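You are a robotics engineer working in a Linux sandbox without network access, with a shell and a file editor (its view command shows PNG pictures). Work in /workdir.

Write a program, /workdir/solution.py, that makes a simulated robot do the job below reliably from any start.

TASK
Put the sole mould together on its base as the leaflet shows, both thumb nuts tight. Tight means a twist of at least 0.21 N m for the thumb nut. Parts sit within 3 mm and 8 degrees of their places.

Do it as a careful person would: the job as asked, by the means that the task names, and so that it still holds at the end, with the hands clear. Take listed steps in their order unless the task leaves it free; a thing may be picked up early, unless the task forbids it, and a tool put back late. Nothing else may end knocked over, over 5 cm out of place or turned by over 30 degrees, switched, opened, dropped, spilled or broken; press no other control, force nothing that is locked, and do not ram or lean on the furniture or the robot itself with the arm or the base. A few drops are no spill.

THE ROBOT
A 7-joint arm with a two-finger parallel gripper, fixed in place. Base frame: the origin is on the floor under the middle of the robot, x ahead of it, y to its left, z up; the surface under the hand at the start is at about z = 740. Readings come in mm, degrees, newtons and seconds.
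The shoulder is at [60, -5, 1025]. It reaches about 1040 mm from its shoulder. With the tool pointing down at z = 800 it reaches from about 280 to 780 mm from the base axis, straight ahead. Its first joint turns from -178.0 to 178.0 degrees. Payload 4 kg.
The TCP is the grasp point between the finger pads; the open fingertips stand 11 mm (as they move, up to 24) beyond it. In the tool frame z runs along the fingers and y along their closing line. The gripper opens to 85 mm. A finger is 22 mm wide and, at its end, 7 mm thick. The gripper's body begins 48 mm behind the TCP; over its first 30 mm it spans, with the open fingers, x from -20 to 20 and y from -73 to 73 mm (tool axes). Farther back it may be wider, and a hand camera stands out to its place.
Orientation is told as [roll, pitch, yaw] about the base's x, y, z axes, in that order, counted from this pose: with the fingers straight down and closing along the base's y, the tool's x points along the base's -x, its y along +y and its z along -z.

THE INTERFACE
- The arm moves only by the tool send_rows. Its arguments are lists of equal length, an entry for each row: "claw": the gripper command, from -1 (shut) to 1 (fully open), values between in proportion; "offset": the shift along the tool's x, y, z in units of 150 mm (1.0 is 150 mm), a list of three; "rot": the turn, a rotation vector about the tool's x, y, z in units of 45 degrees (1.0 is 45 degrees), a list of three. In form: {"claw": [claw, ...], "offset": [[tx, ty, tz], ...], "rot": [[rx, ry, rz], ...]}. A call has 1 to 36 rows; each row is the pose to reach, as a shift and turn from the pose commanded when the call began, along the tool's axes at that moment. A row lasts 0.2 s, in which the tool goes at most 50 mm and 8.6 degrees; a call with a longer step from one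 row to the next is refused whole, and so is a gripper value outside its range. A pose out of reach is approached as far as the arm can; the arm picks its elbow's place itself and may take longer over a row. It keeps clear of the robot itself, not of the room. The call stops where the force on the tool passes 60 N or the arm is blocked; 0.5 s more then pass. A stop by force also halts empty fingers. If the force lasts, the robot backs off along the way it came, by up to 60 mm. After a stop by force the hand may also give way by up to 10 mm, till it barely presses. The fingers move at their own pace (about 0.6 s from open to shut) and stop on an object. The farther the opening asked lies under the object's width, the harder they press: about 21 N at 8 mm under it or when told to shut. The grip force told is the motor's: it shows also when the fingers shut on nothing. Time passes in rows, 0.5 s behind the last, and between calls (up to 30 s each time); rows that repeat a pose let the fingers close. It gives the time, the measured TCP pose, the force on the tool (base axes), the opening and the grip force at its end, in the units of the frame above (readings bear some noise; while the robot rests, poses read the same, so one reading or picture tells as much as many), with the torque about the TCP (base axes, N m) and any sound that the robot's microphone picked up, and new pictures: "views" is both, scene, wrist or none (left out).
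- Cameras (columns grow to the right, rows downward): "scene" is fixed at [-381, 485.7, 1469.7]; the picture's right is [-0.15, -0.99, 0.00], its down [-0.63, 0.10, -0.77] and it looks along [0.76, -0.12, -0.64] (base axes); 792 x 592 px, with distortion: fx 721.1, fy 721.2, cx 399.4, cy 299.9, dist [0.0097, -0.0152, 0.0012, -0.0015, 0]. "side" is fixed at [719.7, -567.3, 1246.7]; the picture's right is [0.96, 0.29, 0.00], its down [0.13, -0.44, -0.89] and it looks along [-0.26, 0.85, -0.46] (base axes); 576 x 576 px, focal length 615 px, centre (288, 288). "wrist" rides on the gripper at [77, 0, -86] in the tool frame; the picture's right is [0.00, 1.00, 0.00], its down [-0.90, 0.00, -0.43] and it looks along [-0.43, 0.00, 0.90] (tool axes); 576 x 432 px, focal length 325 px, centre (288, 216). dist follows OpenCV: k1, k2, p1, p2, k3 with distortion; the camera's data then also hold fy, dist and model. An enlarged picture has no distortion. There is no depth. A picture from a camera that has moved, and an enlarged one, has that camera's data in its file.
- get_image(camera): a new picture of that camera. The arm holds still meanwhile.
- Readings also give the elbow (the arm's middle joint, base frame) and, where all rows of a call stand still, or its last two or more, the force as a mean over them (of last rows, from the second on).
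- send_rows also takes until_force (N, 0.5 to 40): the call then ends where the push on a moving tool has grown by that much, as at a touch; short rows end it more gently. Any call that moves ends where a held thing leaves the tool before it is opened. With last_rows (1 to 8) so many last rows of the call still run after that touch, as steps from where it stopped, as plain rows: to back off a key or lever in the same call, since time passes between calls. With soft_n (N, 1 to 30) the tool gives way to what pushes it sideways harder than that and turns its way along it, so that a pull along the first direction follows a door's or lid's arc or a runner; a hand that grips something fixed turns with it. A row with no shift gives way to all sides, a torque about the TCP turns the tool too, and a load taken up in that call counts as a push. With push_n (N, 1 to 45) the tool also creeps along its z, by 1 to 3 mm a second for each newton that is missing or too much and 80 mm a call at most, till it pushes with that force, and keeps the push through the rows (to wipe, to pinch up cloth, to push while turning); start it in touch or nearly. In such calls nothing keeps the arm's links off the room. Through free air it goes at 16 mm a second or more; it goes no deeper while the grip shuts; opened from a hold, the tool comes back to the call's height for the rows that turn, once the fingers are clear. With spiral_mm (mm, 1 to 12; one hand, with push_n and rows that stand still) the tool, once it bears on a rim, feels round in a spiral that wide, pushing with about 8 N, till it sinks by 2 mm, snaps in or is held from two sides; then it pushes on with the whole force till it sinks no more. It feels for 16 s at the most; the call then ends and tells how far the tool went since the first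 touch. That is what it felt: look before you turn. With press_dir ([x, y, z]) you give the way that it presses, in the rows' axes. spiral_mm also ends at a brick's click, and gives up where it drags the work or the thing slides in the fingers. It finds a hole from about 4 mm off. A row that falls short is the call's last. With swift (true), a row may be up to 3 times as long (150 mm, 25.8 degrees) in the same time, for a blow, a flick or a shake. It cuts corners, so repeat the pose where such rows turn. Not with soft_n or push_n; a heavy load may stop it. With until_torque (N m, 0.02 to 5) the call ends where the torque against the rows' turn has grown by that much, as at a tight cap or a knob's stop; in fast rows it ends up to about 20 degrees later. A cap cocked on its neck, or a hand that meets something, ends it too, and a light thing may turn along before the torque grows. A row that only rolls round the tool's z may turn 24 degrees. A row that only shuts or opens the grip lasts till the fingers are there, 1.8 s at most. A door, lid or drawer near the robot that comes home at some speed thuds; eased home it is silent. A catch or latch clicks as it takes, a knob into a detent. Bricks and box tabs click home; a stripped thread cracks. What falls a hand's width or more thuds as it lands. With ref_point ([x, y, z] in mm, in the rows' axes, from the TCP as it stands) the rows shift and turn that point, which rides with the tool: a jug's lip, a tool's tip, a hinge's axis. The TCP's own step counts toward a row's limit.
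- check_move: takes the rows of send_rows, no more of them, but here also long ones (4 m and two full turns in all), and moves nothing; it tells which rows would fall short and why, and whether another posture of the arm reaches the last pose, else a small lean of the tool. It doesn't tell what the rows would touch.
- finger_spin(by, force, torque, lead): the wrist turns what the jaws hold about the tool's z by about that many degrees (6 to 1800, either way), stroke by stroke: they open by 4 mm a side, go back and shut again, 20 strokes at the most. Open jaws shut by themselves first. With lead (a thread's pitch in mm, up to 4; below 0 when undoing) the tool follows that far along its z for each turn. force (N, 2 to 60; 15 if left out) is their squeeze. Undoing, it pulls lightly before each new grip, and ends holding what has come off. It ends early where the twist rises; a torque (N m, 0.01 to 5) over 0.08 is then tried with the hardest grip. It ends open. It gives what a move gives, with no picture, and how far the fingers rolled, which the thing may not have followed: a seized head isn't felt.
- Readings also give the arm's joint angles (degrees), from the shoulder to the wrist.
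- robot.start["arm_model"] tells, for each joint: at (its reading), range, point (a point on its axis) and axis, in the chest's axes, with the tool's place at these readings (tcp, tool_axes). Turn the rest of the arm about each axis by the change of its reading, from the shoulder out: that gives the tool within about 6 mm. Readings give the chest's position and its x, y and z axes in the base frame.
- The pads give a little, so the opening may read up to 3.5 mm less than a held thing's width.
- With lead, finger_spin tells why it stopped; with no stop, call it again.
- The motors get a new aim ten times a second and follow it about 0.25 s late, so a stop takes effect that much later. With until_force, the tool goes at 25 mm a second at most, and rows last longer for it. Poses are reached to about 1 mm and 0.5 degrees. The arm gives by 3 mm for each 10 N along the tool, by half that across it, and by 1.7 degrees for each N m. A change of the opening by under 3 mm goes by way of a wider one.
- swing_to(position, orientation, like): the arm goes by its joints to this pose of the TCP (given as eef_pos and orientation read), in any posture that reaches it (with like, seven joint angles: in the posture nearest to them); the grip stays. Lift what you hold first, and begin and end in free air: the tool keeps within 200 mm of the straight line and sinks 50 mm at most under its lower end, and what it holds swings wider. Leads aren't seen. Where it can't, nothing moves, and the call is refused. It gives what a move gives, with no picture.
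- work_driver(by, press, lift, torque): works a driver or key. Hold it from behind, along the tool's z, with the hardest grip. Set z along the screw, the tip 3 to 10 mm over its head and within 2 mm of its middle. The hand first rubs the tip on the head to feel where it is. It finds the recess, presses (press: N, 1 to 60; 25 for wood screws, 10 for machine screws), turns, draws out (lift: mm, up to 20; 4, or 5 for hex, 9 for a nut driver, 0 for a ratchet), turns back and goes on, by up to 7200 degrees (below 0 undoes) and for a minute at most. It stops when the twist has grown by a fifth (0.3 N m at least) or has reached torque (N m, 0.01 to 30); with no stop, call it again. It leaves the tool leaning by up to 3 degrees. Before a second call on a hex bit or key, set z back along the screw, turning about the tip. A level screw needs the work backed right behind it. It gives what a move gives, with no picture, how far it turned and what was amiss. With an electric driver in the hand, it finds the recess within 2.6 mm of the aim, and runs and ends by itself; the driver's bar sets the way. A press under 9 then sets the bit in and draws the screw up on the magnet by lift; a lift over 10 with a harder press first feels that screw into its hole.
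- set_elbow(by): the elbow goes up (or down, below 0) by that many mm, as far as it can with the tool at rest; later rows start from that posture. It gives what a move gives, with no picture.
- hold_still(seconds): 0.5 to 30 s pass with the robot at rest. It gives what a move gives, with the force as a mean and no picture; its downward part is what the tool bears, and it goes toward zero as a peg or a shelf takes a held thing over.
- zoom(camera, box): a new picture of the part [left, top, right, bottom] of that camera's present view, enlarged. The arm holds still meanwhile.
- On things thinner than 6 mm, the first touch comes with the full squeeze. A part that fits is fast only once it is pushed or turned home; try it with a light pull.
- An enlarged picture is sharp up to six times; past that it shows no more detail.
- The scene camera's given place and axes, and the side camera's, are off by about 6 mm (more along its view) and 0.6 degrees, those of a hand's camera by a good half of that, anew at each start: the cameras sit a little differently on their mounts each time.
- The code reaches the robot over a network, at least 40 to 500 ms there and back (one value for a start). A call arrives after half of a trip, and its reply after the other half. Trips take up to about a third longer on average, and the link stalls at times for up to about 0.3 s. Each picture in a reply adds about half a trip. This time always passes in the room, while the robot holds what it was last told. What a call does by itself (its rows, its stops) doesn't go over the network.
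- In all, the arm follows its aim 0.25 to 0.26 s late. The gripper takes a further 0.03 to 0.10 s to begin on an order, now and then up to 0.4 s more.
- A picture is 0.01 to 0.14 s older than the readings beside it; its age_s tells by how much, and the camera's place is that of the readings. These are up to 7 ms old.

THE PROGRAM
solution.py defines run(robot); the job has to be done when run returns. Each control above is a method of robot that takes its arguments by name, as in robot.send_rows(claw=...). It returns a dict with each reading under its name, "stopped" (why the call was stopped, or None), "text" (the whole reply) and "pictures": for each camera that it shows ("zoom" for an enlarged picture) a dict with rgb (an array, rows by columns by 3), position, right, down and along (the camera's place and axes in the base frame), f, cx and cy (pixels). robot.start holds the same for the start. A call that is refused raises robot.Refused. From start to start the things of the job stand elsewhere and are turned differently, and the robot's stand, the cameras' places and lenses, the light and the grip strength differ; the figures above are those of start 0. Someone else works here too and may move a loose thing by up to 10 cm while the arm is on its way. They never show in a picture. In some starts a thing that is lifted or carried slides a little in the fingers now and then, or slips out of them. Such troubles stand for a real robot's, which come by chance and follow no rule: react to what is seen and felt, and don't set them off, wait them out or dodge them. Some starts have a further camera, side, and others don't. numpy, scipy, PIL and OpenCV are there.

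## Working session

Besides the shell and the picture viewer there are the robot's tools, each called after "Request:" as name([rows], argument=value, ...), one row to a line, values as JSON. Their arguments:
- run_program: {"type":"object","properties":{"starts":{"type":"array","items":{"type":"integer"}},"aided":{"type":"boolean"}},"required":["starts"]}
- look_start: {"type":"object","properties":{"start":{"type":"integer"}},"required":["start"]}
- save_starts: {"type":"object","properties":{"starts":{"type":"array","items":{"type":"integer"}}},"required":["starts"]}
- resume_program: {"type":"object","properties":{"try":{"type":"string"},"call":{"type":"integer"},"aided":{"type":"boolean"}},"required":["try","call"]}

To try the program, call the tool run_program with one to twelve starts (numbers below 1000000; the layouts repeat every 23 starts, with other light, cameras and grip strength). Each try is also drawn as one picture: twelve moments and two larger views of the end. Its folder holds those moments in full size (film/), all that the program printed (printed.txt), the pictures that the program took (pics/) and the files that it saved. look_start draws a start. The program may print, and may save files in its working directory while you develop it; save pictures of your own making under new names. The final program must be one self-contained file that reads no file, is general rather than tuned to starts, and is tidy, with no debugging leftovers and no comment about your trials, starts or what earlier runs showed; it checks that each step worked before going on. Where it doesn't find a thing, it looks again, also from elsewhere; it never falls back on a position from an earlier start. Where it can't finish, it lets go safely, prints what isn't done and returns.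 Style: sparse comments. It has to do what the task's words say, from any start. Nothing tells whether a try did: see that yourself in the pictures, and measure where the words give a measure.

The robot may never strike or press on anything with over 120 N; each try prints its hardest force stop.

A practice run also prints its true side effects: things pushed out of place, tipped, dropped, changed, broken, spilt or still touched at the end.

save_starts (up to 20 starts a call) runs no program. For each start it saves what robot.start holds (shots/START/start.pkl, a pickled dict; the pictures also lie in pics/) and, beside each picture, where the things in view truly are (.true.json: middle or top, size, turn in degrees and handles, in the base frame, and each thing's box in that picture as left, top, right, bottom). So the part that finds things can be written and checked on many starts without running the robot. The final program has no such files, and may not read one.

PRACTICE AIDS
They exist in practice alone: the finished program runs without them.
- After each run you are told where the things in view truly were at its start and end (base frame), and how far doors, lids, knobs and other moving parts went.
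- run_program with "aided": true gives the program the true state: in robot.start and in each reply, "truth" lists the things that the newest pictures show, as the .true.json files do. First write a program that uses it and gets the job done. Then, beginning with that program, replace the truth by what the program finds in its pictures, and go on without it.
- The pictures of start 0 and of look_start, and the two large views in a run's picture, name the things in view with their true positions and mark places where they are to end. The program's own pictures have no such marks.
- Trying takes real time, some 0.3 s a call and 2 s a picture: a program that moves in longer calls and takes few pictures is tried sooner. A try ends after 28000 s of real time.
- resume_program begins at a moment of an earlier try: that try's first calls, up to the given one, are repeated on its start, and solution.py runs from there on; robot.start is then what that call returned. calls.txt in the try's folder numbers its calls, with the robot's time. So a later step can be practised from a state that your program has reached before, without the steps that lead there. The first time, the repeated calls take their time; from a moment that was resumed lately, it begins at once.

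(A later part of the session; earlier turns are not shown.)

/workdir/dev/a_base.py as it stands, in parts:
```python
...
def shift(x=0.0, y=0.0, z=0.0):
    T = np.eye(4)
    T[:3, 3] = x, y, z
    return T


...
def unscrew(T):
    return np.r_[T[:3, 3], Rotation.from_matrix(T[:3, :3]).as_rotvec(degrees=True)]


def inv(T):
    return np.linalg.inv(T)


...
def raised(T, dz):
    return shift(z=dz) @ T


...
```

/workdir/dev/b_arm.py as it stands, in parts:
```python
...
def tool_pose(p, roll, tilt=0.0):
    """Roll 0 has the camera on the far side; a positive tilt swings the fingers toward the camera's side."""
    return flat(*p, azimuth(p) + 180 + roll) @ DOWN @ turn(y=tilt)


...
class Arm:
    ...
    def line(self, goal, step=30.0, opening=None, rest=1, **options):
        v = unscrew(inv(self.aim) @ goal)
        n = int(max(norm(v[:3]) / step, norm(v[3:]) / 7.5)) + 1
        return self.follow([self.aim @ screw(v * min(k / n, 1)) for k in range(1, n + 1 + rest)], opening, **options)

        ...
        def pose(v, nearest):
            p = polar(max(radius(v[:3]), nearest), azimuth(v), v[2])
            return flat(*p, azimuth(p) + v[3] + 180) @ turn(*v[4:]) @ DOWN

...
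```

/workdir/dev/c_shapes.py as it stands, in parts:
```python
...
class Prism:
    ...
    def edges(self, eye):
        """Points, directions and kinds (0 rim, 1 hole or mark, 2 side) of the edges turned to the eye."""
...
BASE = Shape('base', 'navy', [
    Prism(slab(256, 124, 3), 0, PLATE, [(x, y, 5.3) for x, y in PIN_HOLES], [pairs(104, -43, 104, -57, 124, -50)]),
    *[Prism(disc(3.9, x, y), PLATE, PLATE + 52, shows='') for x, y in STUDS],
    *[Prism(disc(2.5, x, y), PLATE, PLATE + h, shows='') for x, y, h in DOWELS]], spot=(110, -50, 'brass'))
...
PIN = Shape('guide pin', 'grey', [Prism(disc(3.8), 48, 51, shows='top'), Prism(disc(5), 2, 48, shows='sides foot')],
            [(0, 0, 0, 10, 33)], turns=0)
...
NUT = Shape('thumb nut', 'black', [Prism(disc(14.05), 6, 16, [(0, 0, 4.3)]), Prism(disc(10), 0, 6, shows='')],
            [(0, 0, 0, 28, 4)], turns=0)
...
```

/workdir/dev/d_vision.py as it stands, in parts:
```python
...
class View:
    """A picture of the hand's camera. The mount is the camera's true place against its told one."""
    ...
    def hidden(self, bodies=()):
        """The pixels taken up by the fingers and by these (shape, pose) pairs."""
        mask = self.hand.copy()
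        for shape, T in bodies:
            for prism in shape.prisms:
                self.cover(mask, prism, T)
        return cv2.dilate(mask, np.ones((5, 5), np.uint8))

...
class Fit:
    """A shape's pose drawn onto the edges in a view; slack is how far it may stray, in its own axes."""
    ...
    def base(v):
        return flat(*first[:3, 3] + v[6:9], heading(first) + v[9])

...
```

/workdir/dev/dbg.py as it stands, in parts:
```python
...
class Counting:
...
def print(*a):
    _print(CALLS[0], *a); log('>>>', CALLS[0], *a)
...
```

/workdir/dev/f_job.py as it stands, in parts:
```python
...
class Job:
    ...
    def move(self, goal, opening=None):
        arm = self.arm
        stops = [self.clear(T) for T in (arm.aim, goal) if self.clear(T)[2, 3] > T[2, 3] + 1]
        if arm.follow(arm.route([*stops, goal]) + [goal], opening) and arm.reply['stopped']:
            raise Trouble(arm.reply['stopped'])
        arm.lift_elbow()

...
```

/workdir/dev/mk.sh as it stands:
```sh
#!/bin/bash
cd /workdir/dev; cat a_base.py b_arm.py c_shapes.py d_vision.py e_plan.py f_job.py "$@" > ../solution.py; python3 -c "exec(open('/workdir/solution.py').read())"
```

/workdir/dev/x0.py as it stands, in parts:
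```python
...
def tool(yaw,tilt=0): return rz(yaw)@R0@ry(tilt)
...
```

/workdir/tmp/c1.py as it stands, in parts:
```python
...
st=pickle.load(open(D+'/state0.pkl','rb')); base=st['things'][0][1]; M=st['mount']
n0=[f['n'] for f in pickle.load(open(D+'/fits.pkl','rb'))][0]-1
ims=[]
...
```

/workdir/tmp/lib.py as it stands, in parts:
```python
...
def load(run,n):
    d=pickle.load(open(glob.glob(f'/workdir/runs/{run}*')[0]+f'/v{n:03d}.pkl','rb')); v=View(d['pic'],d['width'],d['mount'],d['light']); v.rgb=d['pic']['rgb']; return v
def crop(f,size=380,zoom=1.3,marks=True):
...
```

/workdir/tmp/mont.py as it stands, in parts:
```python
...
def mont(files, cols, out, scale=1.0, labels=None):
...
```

Request:
run_program(starts=[1])

```text
start 1: the program ran to its end; ended at 103 s after 62 calls; force stops 0; side effects: none; picture: runs/016_start1/film.png
truly, at the start (base frame, mm): mould base middle [483.0, 538.0, 776.0], turned -23.0 degrees; heel insert middle [332.0, 474.0, 746.0], turned 4.0 degrees; waist insert middle [527.0, 142.0, 746.0], turned -80.0 degrees; ball insert middle [403.0, 379.0, 746.0], turned -109.0 degrees; toe insert middle [297.0, 384.0, 746.0], turned 132.0 degrees; heel core middle [190.0, 494.0, 744.0], turned -69.0 degrees; size plug middle [236.0, 443.0, 750.0], turned 62.0 degrees; guide pin middle [559.0, 312.0, 769.0], turned -47.0 degrees; guide pin middle [593.0, 275.0, 769.0], turned -47.0 degrees; guide pin middle [627.0, 238.0, 769.0], turned -47.0 degrees; guide pin middle [661.0, 202.0, 769.0], turned -47.0 degrees; side frame middle [205.0, 652.0, 752.0], turned -48.0 degrees; side frame middle [297.0, 775.0, 752.0], turned 168.0 degrees; mould lid middle [773.0, 328.0, 752.0], turned -136.0 degrees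; sprue bush middle [419.0, 240.0, 753.0], turned 129.0 degrees; washer middle [539.0, 259.0, 769.0], turned -47.0 degrees
truly, at the end (base frame, mm): mould base middle [483.0, 538.0, 776.0], turned -23.0 degrees; heel insert middle [332.0, 474.0, 746.0], turned 4.0 degrees; waist insert middle [527.0, 142.0, 746.0], turned -80.0 degrees; ball insert middle [403.0, 379.0, 746.0], turned -109.0 degrees; toe insert middle [297.0, 384.0, 746.0], turned 132.0 degrees; heel core middle [190.0, 494.0, 744.0], turned -69.0 degrees; size plug middle [236.0, 443.0, 750.0], turned 62.0 degrees; guide pin middle [559.0, 312.0, 769.0], turned -47.0 degrees; guide pin middle [593.0, 275.0, 769.0], turned -47.0 degrees; guide pin middle [627.0, 238.0, 769.0], turned -47.0 degrees; guide pin middle [661.0, 202.0, 769.0], turned -47.0 degrees; side frame middle [205.0, 652.0, 752.0], turned -48.0 degrees; side frame middle [297.0, 775.0, 752.0], turned 168.0 degrees; mould lid middle [773.0, 328.0, 752.0], turned -136.0 degrees; sprue bush middle [419.0, 240.0, 753.0], turned 129.0 degrees; washer middle [539.0, 259.0, 769.0], turned -47.0 degrees
```

```bash
cd /workdir; cat runs/016*/log.txt
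```

```text
arrive [ 0.74 -0.64  0.  ] [-0.18  0.   -0.  ]
  cam [1.18 0.27 0.31]
  cam [1.08 0.17 0.41]
  cam [1.08 0.17 0.51]
still [ 0.44 -0.64  0.3 ] [-0.15  0.1  -0.1 ]
still [ 0.44 -0.64  0.3 ] [-0.15  0.1  -0.1 ]
still [ 0.44 -0.64  0.3 ] [-0.15  0.1  -0.1 ]
down3 [-0.16  0.06  0.5 ] [-0.15  0.1  -0.1 ]
up3 [-0.76  0.86 -0.2 ] [-0.15  0.   -0.1 ]
down3 [-0.16 -0.24  0.9 ] [-0.15  0.   -0.1 ]
up3 [-0.06 -0.04  1.3 ] [-0.15  0.1  -0.1 ]
down3 [-0.16  0.36  0.4 ] [-0.15  0.   -0.1 ]
up3 [-0.46 -0.14  0.2 ] [-0.15  0.1  -0.1 ]
down12 uf [-0.16 -0.34 -0.2 ] [-0.15  0.   -0.1 ]
up12 [ 0.34  0.86 -0.7 ] [-0.15  0.1  -0.1 ]
down12 uf [-0.46  0.16  0.3 ] [-0.15  0.   -0.1 ]
up12 [-0.46  0.16  0.4 ] [-0.15  0.1  -0.1 ]
down12 uf [-0.36 -0.04  0.  ] [-0.15  0.   -0.1 ]
up12 [-0.86  0.36  0.6 ] [-0.15  0.1  -0.1 ]
down50 uf [-0.56  0.16  0.1 ] [-0.15  0.   -0.1 ]
up50 [-0.26 -0.34 -0.1 ] [-0.15  0.1  -0.1 ]
down50 uf [-0.46  0.06 -0.8 ] [-0.15  0.   -0.1 ]
up50 [ 0.04 -0.54  1.  ] [-0.15  0.1  -0.1 ]
down50 uf [-0.26  0.46  0.3 ] [-0.15  0.   -0.1 ]
up50 [-0.06  1.16  0.5 ] [-0.15  0.1  -0.1 ]
x+1 [0.04 0.86 0.3 ] [-0.15  0.   -0.1 ]
x0 [-0.56  0.86  0.3 ] [-0.15  0.1  -0.1 ]
x+1 [-0.26  0.36 -0.1 ] [-0.15  0.   -0.1 ]
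x0 [-0.66  0.86  0.1 ] [-0.15  0.1  -0.1 ]
x+1 [-1.66  0.86  0.  ] [-0.15  0.   -0.1 ]
x0 [-1.46  0.16  0.1 ] [-0.15  0.1  -0.1 ]
arrive [ 0.36 -0.5  -0.57] [ 0.    0.17 -0.17]
  cam [ 1.4   0.07 -0.42]
  cam [ 1.5   0.27 -0.62]
  cam [ 1.5   0.17 -0.62]
still [ 0.86 -0.4  -0.77] [ 0.    0.17 -0.17]
still [ 0.86 -0.4  -0.77] [ 0.    0.17 -0.17]
still [ 0.86 -0.4  -0.77] [ 0.    0.17 -0.17]
down3 [-0.44  0.1   0.93] [ 0.    0.17 -0.17]
up3 [-0.94 -0.2   0.63] [ 0.    0.17 -0.07]
down3 [-0.84  1.    0.63] [ 0.    0.17 -0.17]
up3 [-1.14  0.8   1.13] [ 0.    0.17 -0.17]
down3 [-0.94  0.9   0.13] [ 0.    0.17 -0.17]
up3 [-0.64  0.1   0.73] [ 0.    0.17 -0.07]
down12 uf [-0.44 -0.4   0.23] [ 0.    0.17 -0.17]
up12 [-0.44  0.1   0.93] [ 0.    0.17 -0.17]
down12 uf [-0.34  0.5   0.23] [ 0.    0.17 -0.07]
up12 [-0.34 -0.3   0.03] [ 0.    0.17 -0.17]
down12 uf [-1.14  0.3   0.13] [ 0.    0.17 -0.07]
up12 [-1.04  0.    0.03] [ 0.    0.17 -0.17]
down50 uf [-0.54  0.3   0.33] [ 0.    0.17 -0.07]
up50 [-1.04  0.6   0.83] [ 0.    0.17 -0.17]
down50 uf [-1.14  1.1   0.53] [ 0.    0.17 -0.07]
up50 [-0.74  0.3   0.53] [ 0.    0.17 -0.17]
down50 uf [-0.74  0.4   0.13] [ 0.    0.17 -0.07]
up50 [-1.84 -1.    0.33] [ 0.    0.17 -0.17]
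x+1 [-0.74 -0.3  -0.17] [ 0.    0.17 -0.07]
x0 [-1.04 -0.3  -0.17] [ 0.    0.17 -0.17]
x+1 [-0.54  0.4   0.03] [ 0.    0.17 -0.07]
x0 [-0.34 -0.2   0.03] [ 0.    0.17 -0.17]
x+1 [-0.44  0.2   0.33] [ 0.    0.17 -0.07]
x0 [-0.44  0.2   0.43] [ 0.    0.17 -0.17]
```

```bash
cd /workdir/dev; cat > e6.py <<'E'
def run(robot):
    np.set_printoptions(precision=2)
    job = Job(Counting(robot)); arm = job.arm
    T = tool_pose(np.array([445., 500, 890]), 0, 16)
    job.move(T, 85)
    arm.blend = lambda v: None
    T = arm.aim; out = []
    def show(tag):
        r = robot.get_image(camera='wrist'); out.append((tag, arm.aim.copy(), arm.pose.copy(), r['pictures']['wrist'], r.get('eef_pos')))
    show('arrive'); show('again')
    for k in range(4):
        arm.line(raised(T, -3), step=1); arm.line(T); show('up3')
    for k in range(3):
        arm.line(raised(T, -30), step=5, until_force=3); show('down30'); arm.line(T); show('up30')
    for k in range(2):
        arm.line(shift(-100, 0, 0) @ T); arm.line(T); show('x100'); show('again')
    pickle.dump(out, open('out.pkl', 'wb'))
E
./mk.sh dbg.py e6.py
```

```text
(no output)
```

Request:
run_program(starts=[1])

```text
start 1: the program ran to its end; ended at 39 s after 35 calls; force stops 0; side effects: none; picture: runs/017_start1/film.png
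truly, at the start (base frame, mm): mould base middle [483.0, 538.0, 776.0], turned -23.0 degrees; heel insert middle [332.0, 474.0, 746.0], turned 4.0 degrees; waist insert middle [527.0, 142.0, 746.0], turned -80.0 degrees; ball insert middle [403.0, 379.0, 746.0], turned -109.0 degrees; toe insert middle [297.0, 384.0, 746.0], turned 132.0 degrees; heel core middle [190.0, 494.0, 744.0], turned -69.0 degrees; size plug middle [236.0, 443.0, 750.0], turned 62.0 degrees; guide pin middle [559.0, 312.0, 769.0], turned -47.0 degrees; guide pin middle [593.0, 275.0, 769.0], turned -47.0 degrees; guide pin middle [627.0, 238.0, 769.0], turned -47.0 degrees; guide pin middle [661.0, 202.0, 769.0], turned -47.0 degrees; side frame middle [205.0, 652.0, 752.0], turned -48.0 degrees; side frame middle [297.0, 775.0, 752.0], turned 168.0 degrees; mould lid middle [773.0, 328.0, 752.0], turned -136.0 degrees; sprue bush middle [419.0, 240.0, 753.0], turned 129.0 degrees; washer middle [539.0, 259.0, 769.0], turned -47.0 degrees
truly, at the end (base frame, mm): mould base middle [483.0, 538.0, 776.0], turned -23.0 degrees; heel insert middle [332.0, 474.0, 746.0], turned 4.0 degrees; waist insert middle [527.0, 142.0, 746.0], turned -80.0 degrees; ball insert middle [403.0, 379.0, 746.0], turned -109.0 degrees; toe insert middle [297.0, 384.0, 746.0], turned 132.0 degrees; heel core middle [190.0, 494.0, 744.0], turned -69.0 degrees; size plug middle [236.0, 443.0, 750.0], turned 62.0 degrees; guide pin middle [559.0, 312.0, 769.0], turned -47.0 degrees; guide pin middle [593.0, 275.0, 769.0], turned -47.0 degrees; guide pin middle [627.0, 238.0, 769.0], turned -47.0 degrees; guide pin middle [661.0, 202.0, 769.0], turned -47.0 degrees; side frame middle [205.0, 652.0, 752.0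], turned -48.0 degrees; side frame middle [297.0, 775.0, 752.0], turned 168.0 degrees; mould lid middle [773.0, 328.0, 752.0], turned -136.0 degrees; sprue bush middle [419.0, 240.0, 753.0], turned 129.0 degrees; washer middle [539.0, 259.0, 769.0], turned -47.0 degrees
```

```bash
cd /workdir/tmp; cat > c2.py <<'E'
from lib import *
st=pickle.load(open('/workdir/runs/015_start1/state0.pkl','rb')); base=st['things'][0][1]; M=st['mount']
out=pickle.load(open(glob.glob('/workdir/runs/017*/out.pkl')[0],'rb'))
for tag,aim,pose,pic,e in out:
    v=View(pic,85,M); f=Fit(v,BASE,base,[9,9,9,.001,.001,2],span=2)
    told=v.tool[:3,3]-aim[:3,3]
    print(f'{tag:7s} eef',pose[:3,3]-aim[:3,3],'told',told,'true',told-(f.pose[:3,3]-base[:3,3]),'rot',unscrew(inv(aim)@v.tool)[3:],round(f.quality,2),pic['age_s'])
E
python3 c2.py
```

```text
arrive  eef [ 1.3  -1.14  0.49] told [ 1.94 -0.26  0.58] true [ 2.34 -0.46  0.68] rot [-0.03 -0.2  -0.07] 0.99 0.035
again   eef [ 1.3  -1.14  0.49] told [ 1.96 -0.34  0.68] true [ 2.38 -0.53  0.8 ] rot [-0.03 -0.18 -0.07] 0.99 0.016
up3     eef [ 0.3  -0.64  0.89] told [1.27 0.34 0.76] true [1.36 0.17 0.77] rot [-0.06 -0.15 -0.11] 0.99 0.032
up3     eef [-0.1   0.56  0.29] told [0.51 1.39 0.18] true [0.93 1.3  0.16] rot [-0.04 -0.19 -0.12] 0.98 0.027
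up3     eef [-0.5   0.36  0.09] told [ 0.21  1.2  -0.22] true [ 0.64  1.06 -0.26] rot [-0.04 -0.19 -0.11] 0.99 0.043
up3     eef [-0.6   0.36  0.29] told [0.11 1.11 0.18] true [0.5  1.05 0.15] rot [-0.03 -0.19 -0.11] 0.99 0.025
down30  eef [-0.5  -0.44  0.09] told [0.38 0.7  0.08] true [0.53 0.47 0.17] rot [-0.03 -0.2  -0.11] 0.99 0.025
up30    eef [ 1.4  -0.04  0.99] told [2.31 0.95 0.9 ] true [2.61 0.73 0.85] rot [-0.02  0.   -0.04] 0.99 0.033
down30  eef [-0.1   0.36  0.69] told [0.71 1.08 0.73] true [0.9  1.06 0.79] rot [-0.03 -0.03 -0.05] 0.99 0.044
up30    eef [-0.9  -0.34 -0.01] told [ 0.21  0.31 -0.16] true [ 0.4   0.48 -0.15] rot [-0.02 -0.02 -0.05] 0.99 0.042
down30  eef [ 0.4  -0.44  0.19] told [1.28 0.2  0.24] true [1.46 0.33 0.29] rot [-0.01 -0.03 -0.06] 0.99 0.042
up30    eef [ 1.2  -0.44 -0.31] told [ 2.03  0.19 -0.7 ] true [ 2.3   0.27 -0.82] rot [-0.01  0.02 -0.04] 0.99 0.03
x100    eef [-1.4  -0.34  2.39] told [-0.81  0.43  2.33] true [-0.4   0.37  2.38] rot [-0.01 -0.02 -0.05] 0.98 0.038
again   eef [-1.4  -0.34  2.39] told [-1.    0.41  2.13] true [-0.52  0.29  2.21] rot [-0.02 -0.02 -0.05] 0.98 0.029
x100    eef [-0.6   0.26 -1.01] told [-0.12  1.39 -0.75] true [ 0.03  1.13 -0.63] rot [-0.01 -0.03 -0.06] 0.99 0.037
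again   eef [-0.6   0.26 -1.01] told [-0.18  1.32 -0.58] true [ 0.06  1.1  -0.54] rot [-0.02 -0.01 -0.06] 0.99 0.038
```

```bash
cd /workdir/tmp; cat >> lib.py <<'E'
SH={s.name:s for s in list(globals().values()) if isinstance(s,Shape)}
def fits(run):
    return pickle.load(open(glob.glob(f'/workdir/runs/{run}*')[0]+'/fits.pkl','rb'))
def show(v,shape,T,size=380,zoom=1.3,text='',hidden=None,floor=0):
    f=Fit.__new__(Fit); f.view,f.shape,f.pose,f.quality=v,shape,T,0
    e,_=v.edges(shape,T,v.hidden() if hidden is None else hidden,floor); f.points=e[:,:3]; f.found=np.ones(len(e),bool); f.marks=np.zeros((len(e),2))
    im=crop(f,size,zoom,False); im[-28:,:60]=0; cv2.putText(im,text,(5,size-8),0,.5,(255,255,255),1); return im
E
sed -i "s#glob.glob(f'/workdir/runs/{run}\*')\[0\]#sorted(glob.glob(f'/workdir/runs/{run}*'))[0]#" lib.py
cat > p1.py <<'E'
from lib import *
ims=[]
for run in ('015_start1','015_start19','015_start4','015_start2'):
    k=0
    for f in fits(run):
        if f['what']=='held' and f['shape']=='guide pin' and k<4:
            v=load(run,f['n']); ims.append(show(v,PIN,f['pose'],330,1.2,f"{run[4:]} v{f['n']} q{f['q']:.2f}")); k+=1
mont(ims,4,'m.png')
E
python3 p1.py
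```

```text
(no output)
```

View /workdir/tmp/m.png

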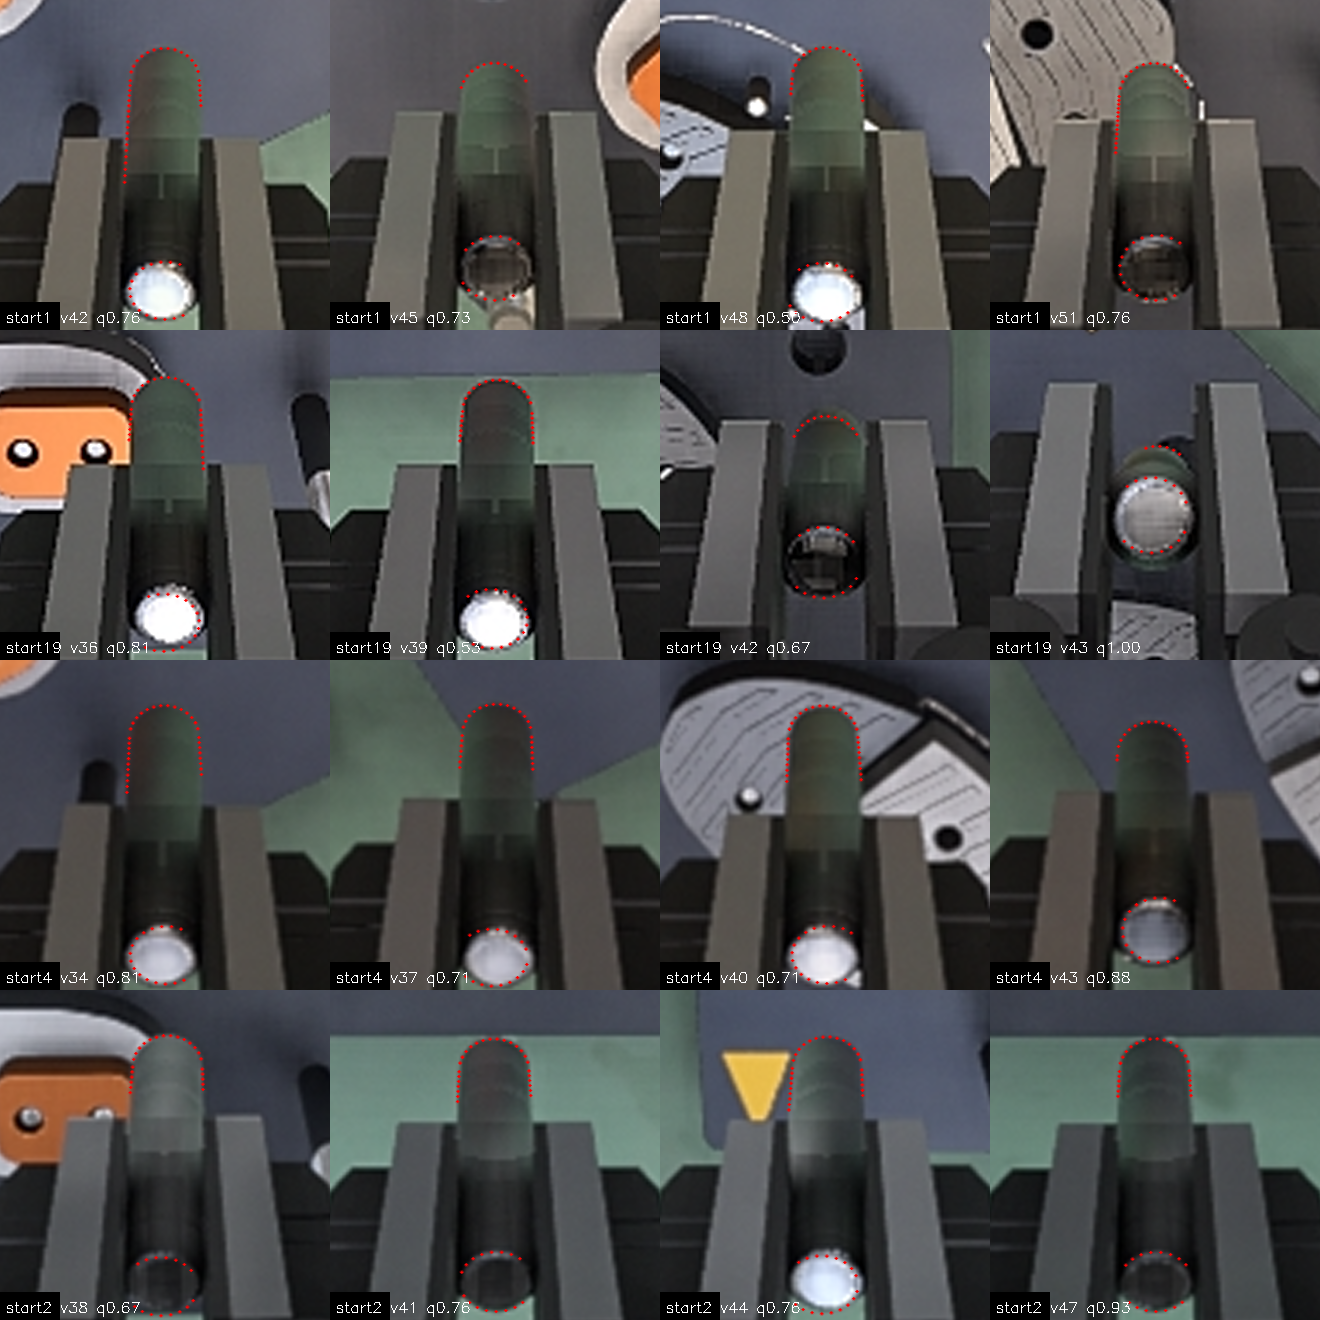

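```bash
cd /workdir/tmp; cat > p2.py <<'E'
from lib import *
ims=[]
run='015_start2'
for f in fits(run):
    if f['shape']=='thumb nut' :
        v=load(run,f['n']); ims.append(show(v,NUT,f['pose'],400,2.2,f"{f['what']} v{f['n']} q{f['q']:.2f}"))
mont(ims,4,'m.png')
E
python3 p2.py
```

```text
(no output)
```

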